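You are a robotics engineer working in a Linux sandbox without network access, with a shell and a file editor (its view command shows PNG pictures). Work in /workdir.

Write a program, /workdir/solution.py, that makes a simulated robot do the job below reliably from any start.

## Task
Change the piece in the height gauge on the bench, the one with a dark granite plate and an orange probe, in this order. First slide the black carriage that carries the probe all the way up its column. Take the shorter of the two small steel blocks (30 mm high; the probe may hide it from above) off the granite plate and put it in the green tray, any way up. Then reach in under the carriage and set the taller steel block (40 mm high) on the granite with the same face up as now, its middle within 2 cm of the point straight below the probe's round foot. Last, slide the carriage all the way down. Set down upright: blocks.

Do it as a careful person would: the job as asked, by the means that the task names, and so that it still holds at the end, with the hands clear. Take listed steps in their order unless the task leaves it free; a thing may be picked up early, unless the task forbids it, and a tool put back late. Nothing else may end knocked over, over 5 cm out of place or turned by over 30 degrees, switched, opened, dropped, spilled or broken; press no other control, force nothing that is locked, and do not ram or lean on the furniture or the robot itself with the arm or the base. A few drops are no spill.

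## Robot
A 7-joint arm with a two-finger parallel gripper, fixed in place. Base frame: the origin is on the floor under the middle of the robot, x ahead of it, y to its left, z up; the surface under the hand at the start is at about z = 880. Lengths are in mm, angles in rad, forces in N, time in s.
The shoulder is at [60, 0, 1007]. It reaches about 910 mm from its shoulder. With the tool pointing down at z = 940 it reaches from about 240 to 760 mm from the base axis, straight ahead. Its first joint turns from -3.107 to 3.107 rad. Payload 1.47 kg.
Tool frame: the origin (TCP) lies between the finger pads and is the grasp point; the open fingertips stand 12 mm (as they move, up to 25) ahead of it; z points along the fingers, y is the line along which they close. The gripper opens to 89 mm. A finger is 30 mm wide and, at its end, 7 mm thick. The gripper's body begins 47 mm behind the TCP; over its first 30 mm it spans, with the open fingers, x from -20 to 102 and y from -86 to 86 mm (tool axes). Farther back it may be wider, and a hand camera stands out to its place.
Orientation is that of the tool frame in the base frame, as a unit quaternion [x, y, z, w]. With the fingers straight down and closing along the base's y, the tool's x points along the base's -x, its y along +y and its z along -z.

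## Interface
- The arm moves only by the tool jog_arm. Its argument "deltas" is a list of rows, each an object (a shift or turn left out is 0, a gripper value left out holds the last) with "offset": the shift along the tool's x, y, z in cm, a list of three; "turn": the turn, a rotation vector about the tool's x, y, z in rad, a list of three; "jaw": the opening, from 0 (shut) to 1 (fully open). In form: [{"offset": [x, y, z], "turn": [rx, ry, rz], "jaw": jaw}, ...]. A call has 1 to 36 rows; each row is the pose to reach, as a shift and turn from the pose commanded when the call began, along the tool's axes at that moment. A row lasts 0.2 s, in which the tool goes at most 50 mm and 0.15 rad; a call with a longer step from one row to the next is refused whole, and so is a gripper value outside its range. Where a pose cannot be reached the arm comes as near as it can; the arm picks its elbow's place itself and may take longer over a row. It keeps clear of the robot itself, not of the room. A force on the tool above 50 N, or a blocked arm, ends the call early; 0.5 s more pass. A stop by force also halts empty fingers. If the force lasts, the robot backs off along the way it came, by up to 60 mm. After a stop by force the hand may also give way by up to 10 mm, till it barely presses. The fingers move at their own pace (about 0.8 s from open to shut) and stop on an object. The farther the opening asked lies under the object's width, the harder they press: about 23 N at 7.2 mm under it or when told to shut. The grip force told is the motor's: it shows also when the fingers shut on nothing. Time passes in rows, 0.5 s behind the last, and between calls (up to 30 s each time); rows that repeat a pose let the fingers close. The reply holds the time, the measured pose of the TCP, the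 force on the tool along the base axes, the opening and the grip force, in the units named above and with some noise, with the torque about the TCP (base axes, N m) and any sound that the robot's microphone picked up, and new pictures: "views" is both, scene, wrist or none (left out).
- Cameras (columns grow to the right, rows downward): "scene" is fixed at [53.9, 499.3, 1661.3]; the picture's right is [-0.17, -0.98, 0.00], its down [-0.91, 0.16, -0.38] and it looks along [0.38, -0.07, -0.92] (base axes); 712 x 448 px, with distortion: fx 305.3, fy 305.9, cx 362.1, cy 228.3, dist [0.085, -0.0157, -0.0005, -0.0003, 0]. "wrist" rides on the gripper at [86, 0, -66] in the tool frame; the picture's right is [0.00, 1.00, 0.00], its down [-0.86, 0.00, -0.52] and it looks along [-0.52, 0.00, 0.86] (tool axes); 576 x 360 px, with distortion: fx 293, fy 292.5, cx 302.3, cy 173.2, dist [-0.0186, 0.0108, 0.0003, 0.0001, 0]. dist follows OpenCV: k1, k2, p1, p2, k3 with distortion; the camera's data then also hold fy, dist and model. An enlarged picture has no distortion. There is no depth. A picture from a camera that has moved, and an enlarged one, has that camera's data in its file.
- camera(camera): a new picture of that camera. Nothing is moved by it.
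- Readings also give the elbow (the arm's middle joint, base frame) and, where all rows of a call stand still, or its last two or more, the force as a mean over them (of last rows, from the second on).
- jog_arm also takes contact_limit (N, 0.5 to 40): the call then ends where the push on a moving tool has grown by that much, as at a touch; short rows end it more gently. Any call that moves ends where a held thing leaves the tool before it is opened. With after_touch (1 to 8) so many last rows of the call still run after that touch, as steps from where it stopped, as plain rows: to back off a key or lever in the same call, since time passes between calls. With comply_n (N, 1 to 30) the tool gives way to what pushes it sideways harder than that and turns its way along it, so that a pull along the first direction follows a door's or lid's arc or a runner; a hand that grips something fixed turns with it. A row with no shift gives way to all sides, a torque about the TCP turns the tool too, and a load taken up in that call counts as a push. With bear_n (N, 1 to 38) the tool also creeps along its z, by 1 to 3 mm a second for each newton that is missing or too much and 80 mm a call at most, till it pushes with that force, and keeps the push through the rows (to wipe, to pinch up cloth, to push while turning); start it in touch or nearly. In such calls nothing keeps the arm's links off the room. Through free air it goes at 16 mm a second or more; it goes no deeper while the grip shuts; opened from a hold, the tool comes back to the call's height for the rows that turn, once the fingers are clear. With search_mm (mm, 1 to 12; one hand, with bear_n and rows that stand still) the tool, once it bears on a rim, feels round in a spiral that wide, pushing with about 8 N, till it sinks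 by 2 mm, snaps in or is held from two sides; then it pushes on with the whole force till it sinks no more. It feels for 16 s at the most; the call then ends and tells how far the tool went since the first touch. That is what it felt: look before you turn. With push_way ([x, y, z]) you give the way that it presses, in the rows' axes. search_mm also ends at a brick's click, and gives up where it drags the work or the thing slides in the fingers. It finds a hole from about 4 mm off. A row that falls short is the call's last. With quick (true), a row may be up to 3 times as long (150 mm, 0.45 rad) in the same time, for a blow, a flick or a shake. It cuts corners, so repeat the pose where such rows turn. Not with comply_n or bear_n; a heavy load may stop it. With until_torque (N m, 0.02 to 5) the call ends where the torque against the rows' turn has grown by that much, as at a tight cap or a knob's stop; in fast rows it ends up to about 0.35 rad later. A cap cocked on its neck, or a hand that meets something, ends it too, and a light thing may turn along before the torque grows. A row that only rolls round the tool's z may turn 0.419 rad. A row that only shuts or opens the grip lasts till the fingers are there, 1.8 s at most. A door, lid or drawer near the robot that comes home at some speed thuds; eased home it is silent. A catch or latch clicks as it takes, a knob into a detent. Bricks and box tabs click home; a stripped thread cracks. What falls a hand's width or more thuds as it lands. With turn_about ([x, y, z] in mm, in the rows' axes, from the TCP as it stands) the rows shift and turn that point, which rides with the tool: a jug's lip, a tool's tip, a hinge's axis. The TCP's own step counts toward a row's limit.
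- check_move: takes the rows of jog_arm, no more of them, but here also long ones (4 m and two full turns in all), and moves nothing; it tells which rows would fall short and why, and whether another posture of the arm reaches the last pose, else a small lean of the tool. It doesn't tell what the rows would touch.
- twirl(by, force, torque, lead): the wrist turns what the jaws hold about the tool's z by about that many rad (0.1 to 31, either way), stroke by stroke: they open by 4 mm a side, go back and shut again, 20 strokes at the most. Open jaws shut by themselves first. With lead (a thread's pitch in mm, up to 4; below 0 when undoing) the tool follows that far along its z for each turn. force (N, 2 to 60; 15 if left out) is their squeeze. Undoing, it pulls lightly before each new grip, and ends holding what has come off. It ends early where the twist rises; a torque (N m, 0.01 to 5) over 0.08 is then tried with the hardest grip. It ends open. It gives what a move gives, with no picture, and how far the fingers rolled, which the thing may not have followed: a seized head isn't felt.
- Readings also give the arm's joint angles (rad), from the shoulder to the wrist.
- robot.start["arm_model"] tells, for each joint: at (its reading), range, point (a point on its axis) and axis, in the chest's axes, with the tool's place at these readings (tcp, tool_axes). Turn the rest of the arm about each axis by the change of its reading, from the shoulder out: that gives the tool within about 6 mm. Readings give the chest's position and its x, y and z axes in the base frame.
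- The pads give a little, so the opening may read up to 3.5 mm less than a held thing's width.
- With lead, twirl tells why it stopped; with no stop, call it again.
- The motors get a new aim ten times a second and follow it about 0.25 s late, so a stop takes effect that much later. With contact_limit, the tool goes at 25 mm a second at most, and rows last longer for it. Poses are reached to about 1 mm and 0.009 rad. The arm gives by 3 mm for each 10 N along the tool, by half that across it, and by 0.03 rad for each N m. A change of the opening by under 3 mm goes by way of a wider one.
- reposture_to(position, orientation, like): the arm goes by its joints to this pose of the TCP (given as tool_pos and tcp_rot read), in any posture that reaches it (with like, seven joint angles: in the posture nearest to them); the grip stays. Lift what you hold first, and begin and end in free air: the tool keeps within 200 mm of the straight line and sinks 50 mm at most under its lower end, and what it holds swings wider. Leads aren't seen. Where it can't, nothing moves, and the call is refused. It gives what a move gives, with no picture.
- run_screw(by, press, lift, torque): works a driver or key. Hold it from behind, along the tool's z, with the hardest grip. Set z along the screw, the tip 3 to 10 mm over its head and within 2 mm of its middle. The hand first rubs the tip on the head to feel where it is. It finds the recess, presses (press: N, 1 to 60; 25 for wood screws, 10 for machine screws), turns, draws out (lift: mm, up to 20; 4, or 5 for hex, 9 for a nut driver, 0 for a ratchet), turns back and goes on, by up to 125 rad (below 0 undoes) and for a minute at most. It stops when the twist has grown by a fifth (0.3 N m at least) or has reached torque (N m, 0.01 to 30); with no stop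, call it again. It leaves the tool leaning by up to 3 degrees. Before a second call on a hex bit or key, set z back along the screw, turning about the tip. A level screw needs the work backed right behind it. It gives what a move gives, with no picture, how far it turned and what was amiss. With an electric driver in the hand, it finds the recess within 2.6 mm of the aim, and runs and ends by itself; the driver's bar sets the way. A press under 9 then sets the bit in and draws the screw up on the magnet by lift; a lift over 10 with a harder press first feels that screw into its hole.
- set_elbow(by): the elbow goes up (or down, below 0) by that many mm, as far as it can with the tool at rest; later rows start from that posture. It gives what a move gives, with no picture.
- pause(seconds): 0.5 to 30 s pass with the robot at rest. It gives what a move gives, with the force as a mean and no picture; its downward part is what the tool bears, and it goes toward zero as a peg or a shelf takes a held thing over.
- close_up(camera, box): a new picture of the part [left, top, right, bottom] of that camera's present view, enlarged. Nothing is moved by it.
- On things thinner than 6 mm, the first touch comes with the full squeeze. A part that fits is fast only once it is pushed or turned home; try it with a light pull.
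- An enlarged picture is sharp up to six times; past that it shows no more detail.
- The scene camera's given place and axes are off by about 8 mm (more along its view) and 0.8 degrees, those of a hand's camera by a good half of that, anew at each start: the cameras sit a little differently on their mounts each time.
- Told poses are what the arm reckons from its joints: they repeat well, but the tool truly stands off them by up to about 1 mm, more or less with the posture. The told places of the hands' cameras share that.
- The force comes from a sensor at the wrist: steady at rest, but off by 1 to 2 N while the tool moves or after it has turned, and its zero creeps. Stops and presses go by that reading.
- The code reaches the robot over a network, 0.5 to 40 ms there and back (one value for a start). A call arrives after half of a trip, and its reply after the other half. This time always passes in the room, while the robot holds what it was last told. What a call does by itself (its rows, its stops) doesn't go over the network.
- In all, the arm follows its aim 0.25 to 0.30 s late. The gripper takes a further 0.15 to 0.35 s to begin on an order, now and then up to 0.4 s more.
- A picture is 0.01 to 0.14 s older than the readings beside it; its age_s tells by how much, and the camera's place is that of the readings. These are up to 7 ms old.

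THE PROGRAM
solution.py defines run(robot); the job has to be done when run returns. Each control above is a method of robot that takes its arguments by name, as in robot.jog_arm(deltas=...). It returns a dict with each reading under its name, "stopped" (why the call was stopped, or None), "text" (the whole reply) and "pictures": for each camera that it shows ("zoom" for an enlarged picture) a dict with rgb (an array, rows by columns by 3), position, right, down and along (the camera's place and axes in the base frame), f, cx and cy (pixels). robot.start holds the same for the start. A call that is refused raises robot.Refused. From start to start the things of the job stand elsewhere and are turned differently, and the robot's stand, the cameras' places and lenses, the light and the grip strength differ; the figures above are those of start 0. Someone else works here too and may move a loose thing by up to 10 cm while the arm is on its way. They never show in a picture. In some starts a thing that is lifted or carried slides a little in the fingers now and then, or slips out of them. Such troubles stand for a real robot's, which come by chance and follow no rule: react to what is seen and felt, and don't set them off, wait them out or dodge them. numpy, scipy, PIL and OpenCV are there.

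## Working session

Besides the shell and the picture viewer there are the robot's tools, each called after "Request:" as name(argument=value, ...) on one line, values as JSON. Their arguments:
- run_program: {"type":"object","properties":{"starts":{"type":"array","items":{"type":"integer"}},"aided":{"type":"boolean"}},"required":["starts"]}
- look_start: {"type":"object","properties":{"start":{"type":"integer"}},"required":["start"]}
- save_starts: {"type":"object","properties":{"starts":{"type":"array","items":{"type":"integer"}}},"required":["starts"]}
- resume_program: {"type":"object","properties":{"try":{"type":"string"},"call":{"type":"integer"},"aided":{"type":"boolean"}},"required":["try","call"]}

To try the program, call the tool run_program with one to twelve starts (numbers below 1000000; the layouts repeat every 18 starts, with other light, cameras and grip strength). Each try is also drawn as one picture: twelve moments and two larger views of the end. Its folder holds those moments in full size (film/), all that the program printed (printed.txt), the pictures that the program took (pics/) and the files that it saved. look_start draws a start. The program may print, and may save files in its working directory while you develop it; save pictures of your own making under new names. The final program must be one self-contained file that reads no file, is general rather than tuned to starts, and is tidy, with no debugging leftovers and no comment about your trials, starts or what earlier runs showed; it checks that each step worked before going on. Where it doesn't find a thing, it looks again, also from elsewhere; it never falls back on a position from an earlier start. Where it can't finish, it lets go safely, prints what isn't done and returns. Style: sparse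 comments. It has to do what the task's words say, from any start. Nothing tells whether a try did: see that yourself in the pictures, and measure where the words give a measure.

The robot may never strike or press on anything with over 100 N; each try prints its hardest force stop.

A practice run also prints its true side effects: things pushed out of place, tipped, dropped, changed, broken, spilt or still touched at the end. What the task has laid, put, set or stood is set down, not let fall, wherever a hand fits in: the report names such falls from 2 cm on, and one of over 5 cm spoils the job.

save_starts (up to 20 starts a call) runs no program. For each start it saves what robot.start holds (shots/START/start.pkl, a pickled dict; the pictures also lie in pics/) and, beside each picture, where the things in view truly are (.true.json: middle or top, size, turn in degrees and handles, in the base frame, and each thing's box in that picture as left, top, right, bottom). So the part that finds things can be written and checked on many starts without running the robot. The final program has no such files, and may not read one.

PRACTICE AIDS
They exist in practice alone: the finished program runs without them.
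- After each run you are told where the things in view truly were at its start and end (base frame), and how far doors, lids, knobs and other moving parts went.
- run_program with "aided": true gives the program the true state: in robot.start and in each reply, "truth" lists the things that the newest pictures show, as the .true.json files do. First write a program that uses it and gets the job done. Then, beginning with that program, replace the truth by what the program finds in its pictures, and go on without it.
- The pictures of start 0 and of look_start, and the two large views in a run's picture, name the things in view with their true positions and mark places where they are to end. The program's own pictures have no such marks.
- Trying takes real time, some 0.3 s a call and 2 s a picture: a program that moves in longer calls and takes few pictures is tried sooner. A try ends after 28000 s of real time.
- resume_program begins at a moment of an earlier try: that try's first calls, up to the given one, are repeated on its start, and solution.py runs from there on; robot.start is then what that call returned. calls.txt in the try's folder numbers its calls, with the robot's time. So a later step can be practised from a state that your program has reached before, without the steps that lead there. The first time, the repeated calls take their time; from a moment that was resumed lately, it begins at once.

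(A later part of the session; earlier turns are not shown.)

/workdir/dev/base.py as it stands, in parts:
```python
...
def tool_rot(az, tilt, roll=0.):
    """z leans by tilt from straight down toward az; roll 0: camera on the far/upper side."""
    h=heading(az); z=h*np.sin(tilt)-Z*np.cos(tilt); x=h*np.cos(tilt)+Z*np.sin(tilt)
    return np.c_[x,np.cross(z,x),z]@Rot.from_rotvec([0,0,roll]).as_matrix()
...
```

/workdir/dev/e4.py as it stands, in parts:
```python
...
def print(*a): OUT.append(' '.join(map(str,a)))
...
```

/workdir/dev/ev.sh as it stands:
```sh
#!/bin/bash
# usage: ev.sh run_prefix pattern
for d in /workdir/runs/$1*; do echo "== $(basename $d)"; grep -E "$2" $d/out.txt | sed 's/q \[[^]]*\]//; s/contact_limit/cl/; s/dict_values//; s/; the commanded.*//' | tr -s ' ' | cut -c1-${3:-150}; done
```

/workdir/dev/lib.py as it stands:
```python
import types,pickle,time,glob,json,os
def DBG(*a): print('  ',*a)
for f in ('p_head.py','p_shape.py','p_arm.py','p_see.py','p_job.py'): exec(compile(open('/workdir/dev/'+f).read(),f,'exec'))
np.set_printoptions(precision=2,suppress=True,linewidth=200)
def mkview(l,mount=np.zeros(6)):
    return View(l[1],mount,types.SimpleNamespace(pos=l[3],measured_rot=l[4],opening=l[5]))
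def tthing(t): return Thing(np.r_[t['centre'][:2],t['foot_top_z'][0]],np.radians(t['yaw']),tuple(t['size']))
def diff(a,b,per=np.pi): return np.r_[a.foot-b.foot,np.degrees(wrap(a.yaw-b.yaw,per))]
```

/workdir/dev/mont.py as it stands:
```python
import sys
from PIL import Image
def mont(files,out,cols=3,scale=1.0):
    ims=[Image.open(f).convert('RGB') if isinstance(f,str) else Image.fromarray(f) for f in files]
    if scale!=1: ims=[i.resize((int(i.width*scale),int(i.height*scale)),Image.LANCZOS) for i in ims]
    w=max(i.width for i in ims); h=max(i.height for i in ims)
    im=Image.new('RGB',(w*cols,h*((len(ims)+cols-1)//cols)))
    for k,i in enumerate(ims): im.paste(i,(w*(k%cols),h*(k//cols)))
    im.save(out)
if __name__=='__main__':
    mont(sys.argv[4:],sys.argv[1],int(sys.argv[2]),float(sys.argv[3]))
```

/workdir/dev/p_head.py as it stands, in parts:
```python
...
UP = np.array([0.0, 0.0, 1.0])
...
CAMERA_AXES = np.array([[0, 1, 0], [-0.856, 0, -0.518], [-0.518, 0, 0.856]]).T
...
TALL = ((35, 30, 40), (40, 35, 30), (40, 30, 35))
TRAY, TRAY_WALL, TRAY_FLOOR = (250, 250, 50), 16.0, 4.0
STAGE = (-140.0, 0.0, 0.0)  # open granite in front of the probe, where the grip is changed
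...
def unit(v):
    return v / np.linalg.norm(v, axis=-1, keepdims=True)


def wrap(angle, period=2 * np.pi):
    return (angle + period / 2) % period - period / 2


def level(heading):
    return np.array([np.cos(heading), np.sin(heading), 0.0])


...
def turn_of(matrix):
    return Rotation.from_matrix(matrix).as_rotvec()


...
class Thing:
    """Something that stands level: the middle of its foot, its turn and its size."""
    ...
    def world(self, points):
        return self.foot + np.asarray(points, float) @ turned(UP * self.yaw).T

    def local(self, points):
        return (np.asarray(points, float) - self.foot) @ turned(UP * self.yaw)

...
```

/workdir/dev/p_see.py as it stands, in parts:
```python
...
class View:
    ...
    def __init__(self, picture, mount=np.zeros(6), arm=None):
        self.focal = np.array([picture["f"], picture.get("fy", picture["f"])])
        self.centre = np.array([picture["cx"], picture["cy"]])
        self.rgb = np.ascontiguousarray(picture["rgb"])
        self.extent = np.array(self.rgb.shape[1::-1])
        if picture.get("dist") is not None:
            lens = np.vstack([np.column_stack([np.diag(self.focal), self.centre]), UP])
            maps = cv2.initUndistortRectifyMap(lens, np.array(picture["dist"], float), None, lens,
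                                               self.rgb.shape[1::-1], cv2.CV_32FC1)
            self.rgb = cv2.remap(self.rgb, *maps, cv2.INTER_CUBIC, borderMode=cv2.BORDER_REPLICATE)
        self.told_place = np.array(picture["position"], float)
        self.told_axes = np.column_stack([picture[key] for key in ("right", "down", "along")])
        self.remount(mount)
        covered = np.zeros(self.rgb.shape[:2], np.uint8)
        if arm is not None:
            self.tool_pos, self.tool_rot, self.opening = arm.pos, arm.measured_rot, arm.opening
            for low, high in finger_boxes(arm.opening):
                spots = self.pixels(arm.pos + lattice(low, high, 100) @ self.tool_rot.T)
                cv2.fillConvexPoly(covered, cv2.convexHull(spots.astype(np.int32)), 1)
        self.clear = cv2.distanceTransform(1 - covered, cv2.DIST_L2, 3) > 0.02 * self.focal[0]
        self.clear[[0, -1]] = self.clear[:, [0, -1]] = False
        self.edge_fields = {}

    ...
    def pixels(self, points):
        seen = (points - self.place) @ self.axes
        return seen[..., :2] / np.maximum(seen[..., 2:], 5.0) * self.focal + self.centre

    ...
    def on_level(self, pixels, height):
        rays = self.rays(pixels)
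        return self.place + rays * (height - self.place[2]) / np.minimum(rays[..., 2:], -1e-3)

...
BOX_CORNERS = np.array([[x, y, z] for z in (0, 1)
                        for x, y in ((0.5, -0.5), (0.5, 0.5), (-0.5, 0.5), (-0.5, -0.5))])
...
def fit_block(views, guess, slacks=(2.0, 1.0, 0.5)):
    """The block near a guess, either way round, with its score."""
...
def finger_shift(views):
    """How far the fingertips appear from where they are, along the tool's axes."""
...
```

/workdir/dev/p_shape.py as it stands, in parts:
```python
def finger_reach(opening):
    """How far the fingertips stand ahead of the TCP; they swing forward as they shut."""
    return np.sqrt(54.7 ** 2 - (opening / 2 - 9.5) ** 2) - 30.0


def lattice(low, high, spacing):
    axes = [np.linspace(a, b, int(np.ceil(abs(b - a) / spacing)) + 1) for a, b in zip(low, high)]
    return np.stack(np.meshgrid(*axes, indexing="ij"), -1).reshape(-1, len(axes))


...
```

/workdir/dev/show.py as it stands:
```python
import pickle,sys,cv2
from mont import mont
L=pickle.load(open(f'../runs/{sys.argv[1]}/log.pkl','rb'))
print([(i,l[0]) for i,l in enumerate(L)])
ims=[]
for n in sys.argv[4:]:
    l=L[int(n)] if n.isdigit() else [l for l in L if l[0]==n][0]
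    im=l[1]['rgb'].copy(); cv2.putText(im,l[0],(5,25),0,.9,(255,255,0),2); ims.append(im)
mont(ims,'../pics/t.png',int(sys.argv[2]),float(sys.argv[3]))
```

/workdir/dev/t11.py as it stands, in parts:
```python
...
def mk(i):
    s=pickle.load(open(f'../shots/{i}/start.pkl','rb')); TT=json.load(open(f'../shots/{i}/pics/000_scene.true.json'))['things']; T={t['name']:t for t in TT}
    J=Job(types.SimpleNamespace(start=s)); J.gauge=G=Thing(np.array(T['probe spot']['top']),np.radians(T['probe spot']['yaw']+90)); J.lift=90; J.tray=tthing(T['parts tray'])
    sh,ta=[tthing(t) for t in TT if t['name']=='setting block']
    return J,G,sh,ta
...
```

```bash
cd /workdir/dev && ./ev.sh 007 'fingers|calib|GAUGE|rough' | cut -c1-110; python3 show.py 007_start7 3 0.9 0 1 2 >/dev/null
```

```text
== 007_start0
rough gauge 0.56 T(551.8 546.0 930.0 45d 0x0x0) 55.70
fingers [ 7.37 2.33 -8.53] 0.46
calib [95, 118, 113] [-1.19 2.1 10.86] [ 0.24 -0.37 0.49] 929.89 0.20
GAUGE 0.58 T(553.8 550.5 929.9 44d 0x0x0) 50.20
== 007_start10
rough gauge 0.68 T(620.6 474.8 930.0 44d 0x0x0) 48.59
fingers [-2.67 5.37 0.4 ] 0.48
calib [110, 116, 99] [-5.65 -2.13 -1.84] [ 0.16 0.02 -0.66] 928.16 0.47
GAUGE 0.56 T(623.1 480.8 928.2 46d 0x0x0) 50.59
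== 007_start17
rough gauge 0.57 T(412.2 633.0 930.0 46d 0x0x0) 38.29
fingers [ 2.9 -1.83 13.6 ] 0.45
calib [71, 87, 101] [ 2.14 9.47 -10.17] [ 0.06 -0.07 0.76] 930.19 0.18
GAUGE 0.55 T(408.7 623.5 930.2 45d 0x0x0) 49.29
== 007_start2
rough gauge 0.63 T(549.2 -479.4 930.0 -45d 0x0x0) 48.86
fingers [-3.4 -1.23 3.27] 0.62
calib [100, 107, 79] [ 0.49 -0.75 -4.71] [0.27 0.38 0.06] 929.66 0.12
GAUGE 0.58 T(551.7 -480.9 929.7 -45d 0x0x0) 50.36
== 007_start3
rough gauge 0.52 T(553.0 476.8 930.0 44d 0x0x0) 49.70
fingers [-0.2 9.6 1.7] 0.52
calib [103, 73, 108] [-9.16 1.26 -1.44] [0.23 0.01 0.23] 932.16 0.19
GAUGE 0.56 T(552.5 481.3 932.2 45d 0x0x0) 49.20
== 007_start5
rough gauge 0.66 T(551.9 547.4 930.0 44d 0x0x0) 50.03
fingers [ 1.83 -0.27 -1.37] 0.47
calib [102, 112, 108] [-0.1 1.46 2.21] [-0.02 -0.09 -1.11] 931.87 0.25
GAUGE 0.55 T(550.9 550.4 931.9 46d 0x0x0) 48.03
== 007_start7
rough gauge 0.65 T(480.5 -620.7 930.0 -45d 0x0x0) 46.46
fingers [-6.4 -2.93 9.4 ] 0.69
calib [105, 113, 116] [ 3.47 -0.46 -10.84] [-0.11 -0.11 0.23] 936.67 0.32
GAUGE 0.51 T(479.5 -620.2 936.7 -45d 0x0x0) 44.46
== 007_start9
rough gauge 0.62 T(621.7 481.4 930.0 44d 0x0x0) 48.49
fingers [-0.83 -3.07 5.37] 0.42
calib [112, 116, 103] [ 1.97 1.63 -5.3 ] [ 0.07 0.32 -0.45] 930.69 0.21
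GAUGE 0.56 T(622.7 481.9 930.7 45d 0x0x0) 49.99
```

View /workdir/pics/t.png

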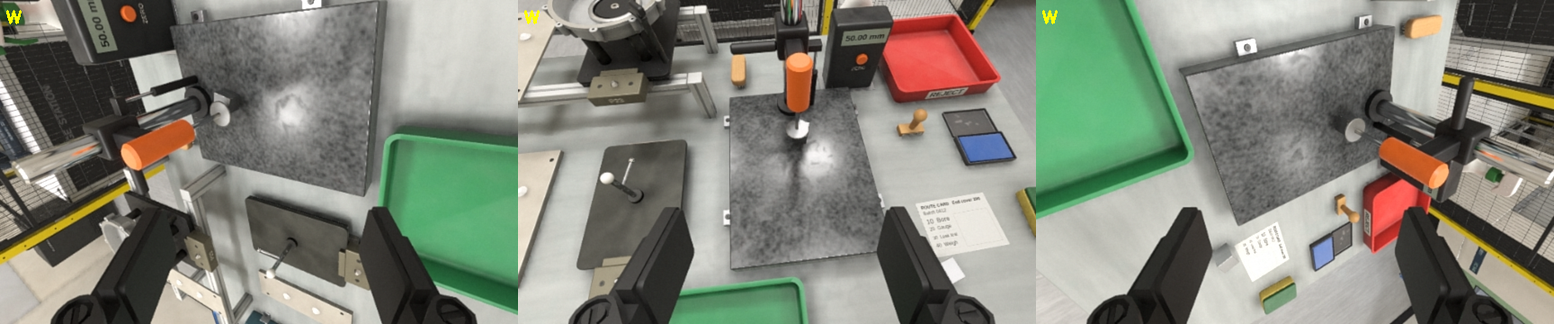

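```bash
cd /workdir/dev && cat > t12.py <<'E'
import lib
from lib import *
from mont import mont
ims=[]
for st in (7,17,10,2):
    L=pickle.load(open(f'../runs/007_start{st}/log.pkl','rb'))
    print(st,[ (l[0],round(l[1]['age_s'],2)) for l in L[:12]], L[0][1]['f'], L[0][1].get('dist'))
    for l in L[:10]:
        p=l[1]; A=np.column_stack([p[k] for k in ('right','down','along')])
        print('   ',l[0],l[4].T@(np.array(p['position'])-l[3]), 1000*turn_of(CAMERA_AXES.T@l[4].T@A),l[5])
    v=mkview(L[1]); sh=finger_shift([mkview(l) for l in L[:3]]); finger_shift([mkview(l) for l in L[3:7]])
    im=cv2.resize(v.rgb,None,fx=3,fy=3,interpolation=cv2.INTER_CUBIC); im=(255*(im/255.)**.5).astype(np.uint8)
    tip, half = finger_reach(v.opening), v.opening / 2 + 1
    for side in (-1,1):
      for x0,y0,z0,x1,y1,z1 in ((11, half, tip, -11, half, tip),(-16, half, tip - 5, -16, half, tip - 22),(14.6, half + 1, tip - 1.3, 14.6, half + 5, tip - 1.3)):
        P=v.pixels(v.tool_pos+(np.array([[x0,side*y0,z0],[x1,side*y1,z1]])+sh)@v.tool_rot.T)*3+1
        cv2.line(im,tuple(P[0].round().astype(int)),tuple(P[1].round().astype(int)),(255,0,0),1)
    ims.append(im[620:1080,200:1600])
mont(ims,'../pics/t.png',1,0.7)
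E
python3 t12.py
```

```text
7 [('w', 0.1), ('w', 0.1), ('w', 0.11), ('w', 0.09), ('w', 0.12), ('w', 0.1), ('w', 0.11), ('z', 0.1), ('w', 0.09), ('z', 0.09), ('w', 0.11), ('z', 0.12)] 293.0 [-0.02  0.01  0.    0.    0.  ]
    w [ 85.4    0.21 -66.6 ] [ 1.07 -1.45 -0.89] 88.8
    w [ 86.17  -0.84 -66.47] [3.89 0.47 0.7 ] 88.8
    w [ 86.46  -0.41 -66.52] [0.42 0.92 2.23] 88.8
    w [ 86.87   0.19 -66.53] [-0.41  1.34  1.6 ] 88.8
    w [ 86.86   0.16 -66.33] [-0.39  1.66  1.3 ] 88.8
    w [ 86.91   0.19 -66.54] [-0.46  2.51  0.72] 88.8
    w [ 86.92  -0.48 -66.41] [-2.14  2.52 -0.1 ] 88.8
    z [ 86.95  -0.37 -66.49] [-2.12  2.77  0.53] 88.8
    w [ 85.39   0.08 -66.35] [ 2.4  -2.19 -2.86] 88.8
    z [ 85.44   0.02 -66.2 ] [ 2.5  -2.34 -2.89] 88.8
   fingers [-6.4  -2.93  9.4 ] 0.6937304682201809
   fingers [-6.07 -2.1   9.2 ] 0.7327244132757187
17 [('w', 0.08), ('w', 0.07), ('w', 0.1), ('w', 0.08), ('w', 0.1), ('w', 0.08), ('w', 0.08), ('z', 0.09), ('w', 0.08), ('z', 0.09), ('w', 0.09), ('z', 0.07)] 293.0 [-0.02  0.01  0.    0.    0.  ]
    w [ 90.82   0.5  -64.63] [ 0.08  1.26 -1.07] 88.8
    w [ 90.4   -1.07 -64.47] [ 2.28  2.44 -0.33] 88.8
    w [ 88.87  -0.65 -64.34] [ 1.69  0.04 -1.26] 88.8
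    w [ 88.74  -0.89 -64.39] [-0.07  0.49 -0.13] 88.8
    w [ 90.71   0.62 -64.53] [ 0.77  0.37 -0.8 ] 88.8
    w [ 90.8    0.89 -64.04] [-0.33  0.44  0.1 ] 88.8
    w [ 90.52   0.65 -64.97] [ 0.38  0.07 -0.57] 88.8
    z [ 90.2    0.72 -65.01] [-0.36  0.22  0.71] 88.8
    w [ 89.51   0.92 -64.29] [-1.54 -0.06 -0.77] 88.8
    z [ 89.43   0.87 -64.27] [-1.44 -0.18 -0.7 ] 88.8
   fingers [ 2.9  -1.83 13.6 ] 0.45237851440906524
   fingers [ 3.03 -0.27 13.4 ] 0.47874806101123496
10 [('w', 0.06), ('w', 0.09), ('w', 0.08), ('w', 0.07), ('w', 0.08), ('w', 0.09), ('w', 0.08), ('z', 0.08), ('w', 0.09), ('z', 0.09), ('w', 0.09), ('z', 0.08)] 293.0 [-0.02  0.01  0.    0.    0.  ]
    w [ 85.35   0.6  -66.81] [0.71 0.   0.75] 88.9
    w [ 86.76   0.8  -66.32] [ 0.31  0.88 -1.66] 88.9
    w [ 87.7   -0.71 -66.73] [ 0.88 -0.38 -2.03] 88.9
    w [ 87.33   0.15 -66.75] [1.43 1.43 0.76] 88.9
    w [ 85.42   0.73 -66.34] [ 1.06  0.88 -1.28] 88.9
    w [ 85.64   0.68 -66.6 ] [ 0.03  1.92 -1.23] 88.9
    w [ 85.38  -0.13 -66.56] [ 0.62  0.88 -1.12] 88.9
    z [ 85.61  -0.08 -66.93] [ 0.31  1.47 -0.66] 88.9
    w [ 86.87  -0.32 -66.64] [ 1.58  1.24 -1.76] 88.9
    z [ 86.7   -0.5  -66.65] [ 1.55  1.14 -2.15] 88.9
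   fingers [-2.67  5.37  0.4 ] 0.4760148002041711
   fingers [-4.    5.03  0.13] 0.6220679388214194
2 [('w', 0.04), ('w', 0.04), ('w', 0.05), ('w', 0.05), ('w', 0.02), ('w', 0.03), ('w', 0.03), ('z', 0.03), ('w', 0.05), ('z', 0.03), ('w', 0.04), ('z', 0.04)] 293.0 [-0.02  0.01  0.    0.    0.  ]
    w [ 85.88   0.19 -67.05] [ 0.85 -1.93  0.67] 88.9
    w [ 86.9   -0.7  -67.15] [0.73 0.76 2.21] 88.9
    w [ 87.44  -0.07 -67.22] [1.47 0.13 1.65] 88.9
    w [ 87.42   0.05 -66.99] [ 1.3  -1.54 -1.42] 88.9
    w [ 87.44  -0.17 -66.83] [-0.06  1.19  0.52] 88.9
    w [ 87.05   0.28 -67.17] [ 0.54 -0.77  1.11] 88.9
    w [ 87.23  -0.28 -67.21] [ 1.25 -1.02 -0.62] 88.9
    z [ 87.55  -0.52 -66.6 ] [ 1.21 -1.36 -0.53] 88.9
    w [ 85.31   0.3  -67.15] [ 1.73 -0.9  -0.58] 88.9
    z [ 85.3    0.28 -67.25] [ 1.7  -0.94 -0.58] 88.9
   fingers [-3.4  -1.23  3.27] 0.6232480552461412
   fingers [-3.13 -0.83  3.07] 0.7067339350779851
```

View /workdir/pics/t.png

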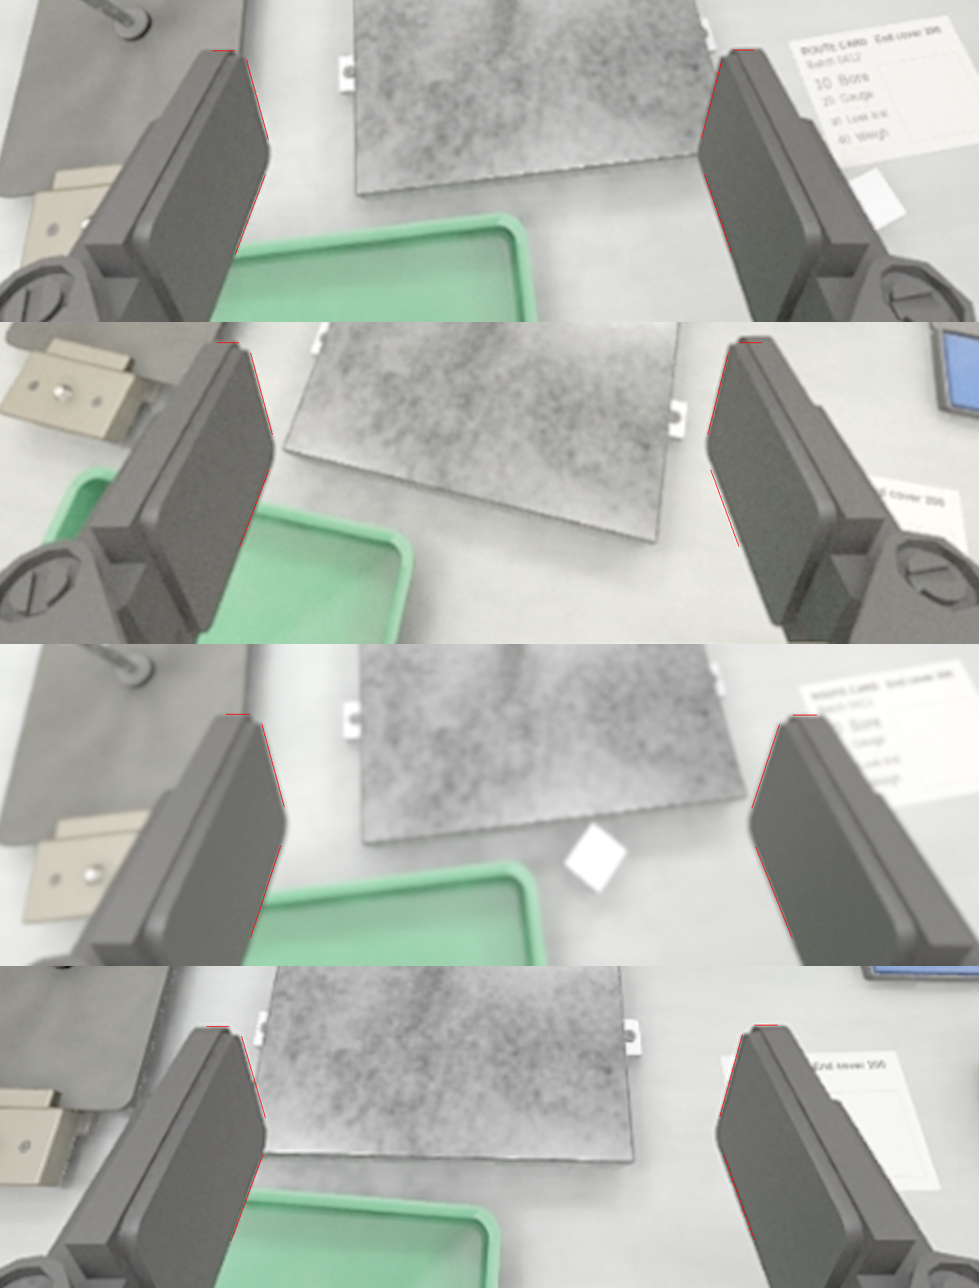

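```bash
cd /workdir/dev && cat > t13.py <<'E'
import lib
from lib import *
for st in (7,17,10,2):
    L=pickle.load(open(f'../runs/007_start{st}/log.pkl','rb')); o=[]
    for k in range(1,min(len(L),40)):
        if L[k][0]=='z' and L[k-1][0]=='w':
            w,z=mkview(L[k-1]),mkview(L[k])
            g=np.stack(np.meshgrid(np.arange(576),np.arange(360)),-1).astype(float)
            sp=w.pixels(z.on_level(g,930)).astype(np.float32)
            a=cv2.remap(w.rgb.mean(2).astype(np.float32),sp,None,cv2.INTER_CUBIC); b=cv2.GaussianBlur(z.rgb.mean(2).astype(np.float32),(0,0),2)
            M=np.eye(2,3,dtype=np.float32)
            try: c,M=cv2.findTransformECC(b,a,M,cv2.MOTION_EUCLIDEAN)
            except cv2.error: continue
            o.append(np.r_[1000*(M@[288,180,1]-[288,180])/z.focal,1000*M[1,0]].round(1))
    print(st,*o)
E
python3 t13.py
```

```text
7 [0.2 4.5 2.4] [-2.3 -0.1  0.6] [-0.1  1.1  0.7] [-0.8 -0.5  1.9] [ 0.4 -1.8  0.2] [-2.3 -1.  -0.8] [-0.4 -0.2  1. ] [-0.1 -0.2  0.9] [-1.4 -0.1  1. ] [ 0.6 -0.3  0.5] [-0.4 -2.9 -1. ] [-0.6 -1.1  2.4] [-0.6  4.1 -2.2]
17 [-2.4 -2.2  2.1] [-0.3 -0.8  2.7] [-1.5 -1.  -1. ] [ 0.2 -0.4  2.4] [-1.1 -0.8 -0.4] [-1.9  0.6  0.3] [-1.1 -1.5 -0.2] [-1.1 -1.4 -1. ] [-2.6 -0.5 18.9] [ 0.5 -1.2  2. ] [-0.6  0.2  0.4] [-2.2 -1.3 -2.3] [-0.7 -1.8  2.5] [-0.7 -1.7 -0.2]
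10 [-1.2 -3.   1.8] [ 0.2 -1.9 -0. ] [-0.4  1.3  2.2] [-0.9  0.  -0.5] [-0.3 -1.3 -2.8] [-0.9  1.   0.5] [-0.4 -0.  -0.8] [-0.8 -2.   0.7] [-1.8 -1.   0.8] [-1.1 -1.3 -0.9] [-0.4 -1.9 -4.7] [-1.1 -1.6 -2.9] [-1.2 -1.4  0.9] [-1.1 -1.4 -0.5]
2 [-0.1 -2.5 -0.1] [-1.2 -1.3 -0.8] [-2.  -0.3  0.4] [-0.8 -0.5  0.1] [-1.4 -0.4 -0.8] [-0.3 -1.4  1. ] [-0.9 -0.3 -0.4] [-0.2 -0.8 -1.4] [-0.6 -0.3  2.6] [ 0.  -2.  -2.8] [-0.4 -0.3  1.2] [-1.3 -1.2  0.7] [-0.7 -1.  -0.2] [-1.3 -0.7 -1.1]
```

```bash
cd /workdir/dev && cat > t14.py <<'E'
import lib,re
from lib import *
from mont import mont
from t11 import mk
lib.DBG=lambda *a:None
ims=[]
for run in sorted(glob.glob('../runs/00[67]_*')):
    st=int(run.split('start')[1]); J,G,sh,ta=mk(st%18)
    L=pickle.load(open(run+'/log.pkl','rb')); n=0
    for k,l in enumerate(L[:60]):
        if l[0]!='z': continue
        v=mkview(l,l[2]['mount'])
        for b in (sh,ta):
            if np.abs(v.pixels(b.middle)-v.extent/2).max()>60: continue
            s,f=fit_block([v],b)
            if s<.7 or abs(wrap(f.yaw-b.yaw))>.2: continue
            for side in (-1,1):
                c=f.world([0,side*15,f.size[2]/2]); nrm=unit(c-f.middle); cs=nrm@unit(v.place-c)
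                if cs<.35: continue
                right=np.cross(UP,nrm)
                g=np.stack(np.meshgrid(np.arange(-17,17,.2),np.arange(-12,12,.2)),-1)
                im=cv2.remap(v.rgb,v.pixels(c+g[...,:1]*right-g[...,1:]*UP).astype(np.float32),None,cv2.INTER_LINEAR)
                cv2.putText(im,'%d/%d s%d c%.1f'%(st,k,side,cs),(2,12),0,.45,(255,0,0),1); ims.append(im)
print(len(ims)); mont(ims,'../pics/t.png',9,1)
E
python3 t14.py
```

```text
23
```

View /workdir/pics/t.png

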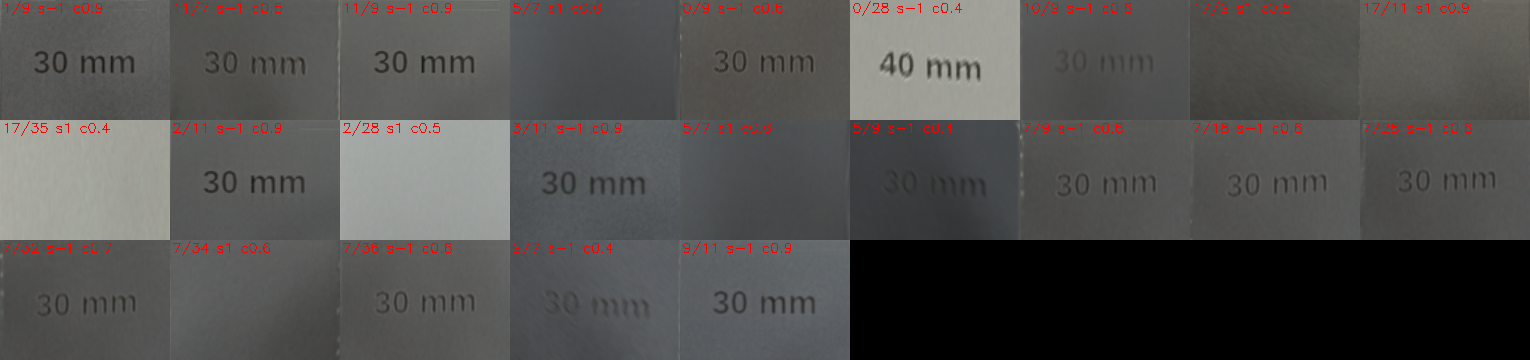

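```bash
cd /workdir/dev && cat >> p_see.py <<'E'

def label_match(view, block, normal):
    """How well a side of the tall block shows its size label, upright and upside down."""
    flat = lattice((-7, -14), (7, 14), 0.2).reshape(71, -1, 2)
    face = block.middle + normal * block.size[1] / 2 + flat @ [-UP, np.cross(UP, normal)]
    seen = cv2.remap(view.rgb.mean(2, dtype=np.float32), view.pixels(face).astype(np.float32), None,
                     cv2.INTER_CUBIC)
    ink = np.zeros((40, 116), np.float32)
    for sign, left, width, height in (("4", 7, 17, 23), ("0", 26, 15, 23),
                                      ("m", 54, 24, 17), ("m", 84, 24, 17)):
        drawn = cv2.putText(np.zeros((150, 150), np.uint8), sign, (5, 120),
                            cv2.FONT_HERSHEY_SIMPLEX, 4, 255, 12)
        x, y, w, h = cv2.boundingRect(drawn)
        ink[32 - height:32, left:left + width] = cv2.resize(drawn[y:y + h, x:x + w], (width, height),
                                                            interpolation=cv2.INTER_AREA)
    seen, ink = (cv2.GaussianBlur(image, (0, 0), 1.5) - cv2.GaussianBlur(image, (0, 0), 6)
                 for image in (seen, ink))
    DBG_IM(seen, ink)
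    return np.array([cv2.matchTemplate(seen, -way, cv2.TM_CCOEFF_NORMED).max()
                     for way in (ink, ink[::-1, ::-1])])

E
sed -i 's/self.centre = np.array(\[picture\["cx"\], picture\["cy"\]\])/self.centre = np.array([picture["cx"], picture["cy"]]) - 0.5/' p_see.py
cat > t15.py <<'E'
import lib,re
from lib import *
from mont import mont
lib.DBG=lambda *a:None
ims=[]; last=[]
def DI(a,b): last[:]=[a,b]
lib.DBG_IM=DI
def g8(a): return cv2.cvtColor(cv2.normalize(a,None,0,255,cv2.NORM_MINMAX).astype(np.uint8),cv2.COLOR_GRAY2RGB)
print(cv2.__version__)
for run in sorted(glob.glob('../runs/007_*')):
    L=pickle.load(open(run+'/log.pkl','rb')); zs=[]; n=0
    for line in open(run+'/out.txt'):
        m=re.match(r'pic (\d+) z',line)
        if m: zs.append(int(m[1]))
        m=re.match(r'(BLOCK|HOVER) 0.[789]\d T\((\S+) (\S+) (\S+) (\S+)d 35x30x40',line)
        if m and 'start7' not in run:
            b=Thing(np.array([float(m[k]) for k in (2,3,4)]),np.radians(float(m[5])),TALL[0])
            for k in zs[-2 if m[1]=='BLOCK' else -1:]:
                v=mkview(L[k],L[k][2]['mount']); s,f=fit_block([v],b)
                for side in (-1,1):
                    nrm=level(f.yaw+side*np.pi/2); cs=nrm@unit(v.place-f.middle-15*nrm)
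                    if cs<.3: continue
                    r=label_match(v,f,nrm); im=np.vstack([np.full((14,141,3),255,np.uint8),g8(last[0])])
                    cv2.putText(im,'c%.1f %.2f %.2f'%(cs,*r),(2,12),0,.45,(255,0,0),1); ims.append(im)
ims.append(np.pad(g8(-last[1]),((30,15),(12,13),(0,0)))); print(len(ims)); mont(ims,'../pics/t.png',10,1)
E
python3 t15.py
```

```text
4.12.0
22
```

View /workdir/pics/t.png

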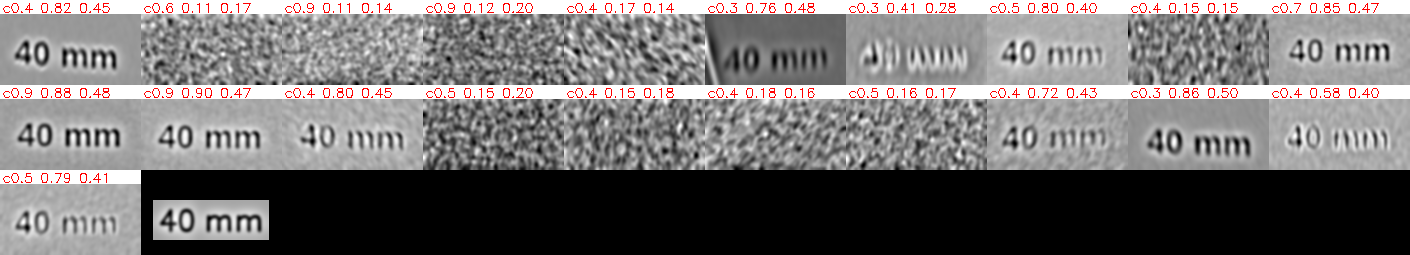

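```bash
cd /workdir/dev && cat > t16.py <<'E'
from t11 import *
from mont import mont
ims=[]
for i in range(18):
    if i in (4,16): continue
    J,G,sh,ta=mk(i); im=np.full((330,380,3),255,np.uint8)
    P=lambda p:(np.array([200,70])-G.local(p)[...,1::-1]*.4).astype(np.int32)
    for T,pts,c in ((G,[[-230,-140,0],[-230,140,0],[140,140,0],[140,-140,0]],(0,0,0)),(J.tray,BOX_CORNERS[:4]*TRAY,(0,160,0)),(ta,BOX_CORNERS[:4]*TALL[0],(255,0,0)),(sh,BOX_CORNERS[:4]*TALL[0],(0,0,255))):
        cv2.polylines(im,[P(T.world(pts))],True,c,1)
    cv2.line(im,tuple(P(G.world(STAGE))),tuple(P(J.tray.foot)),(150,150,255)); cv2.circle(im,tuple(P(J.arm.shoulder)),5,(0,0,0))
    cv2.putText(im,str(i),(5,20),0,.7,(0,0,0),2); ims.append(im)
mont(ims,'../pics/t.png',6,.7)
E
python3 t16.py
```

```text
(no output)
```

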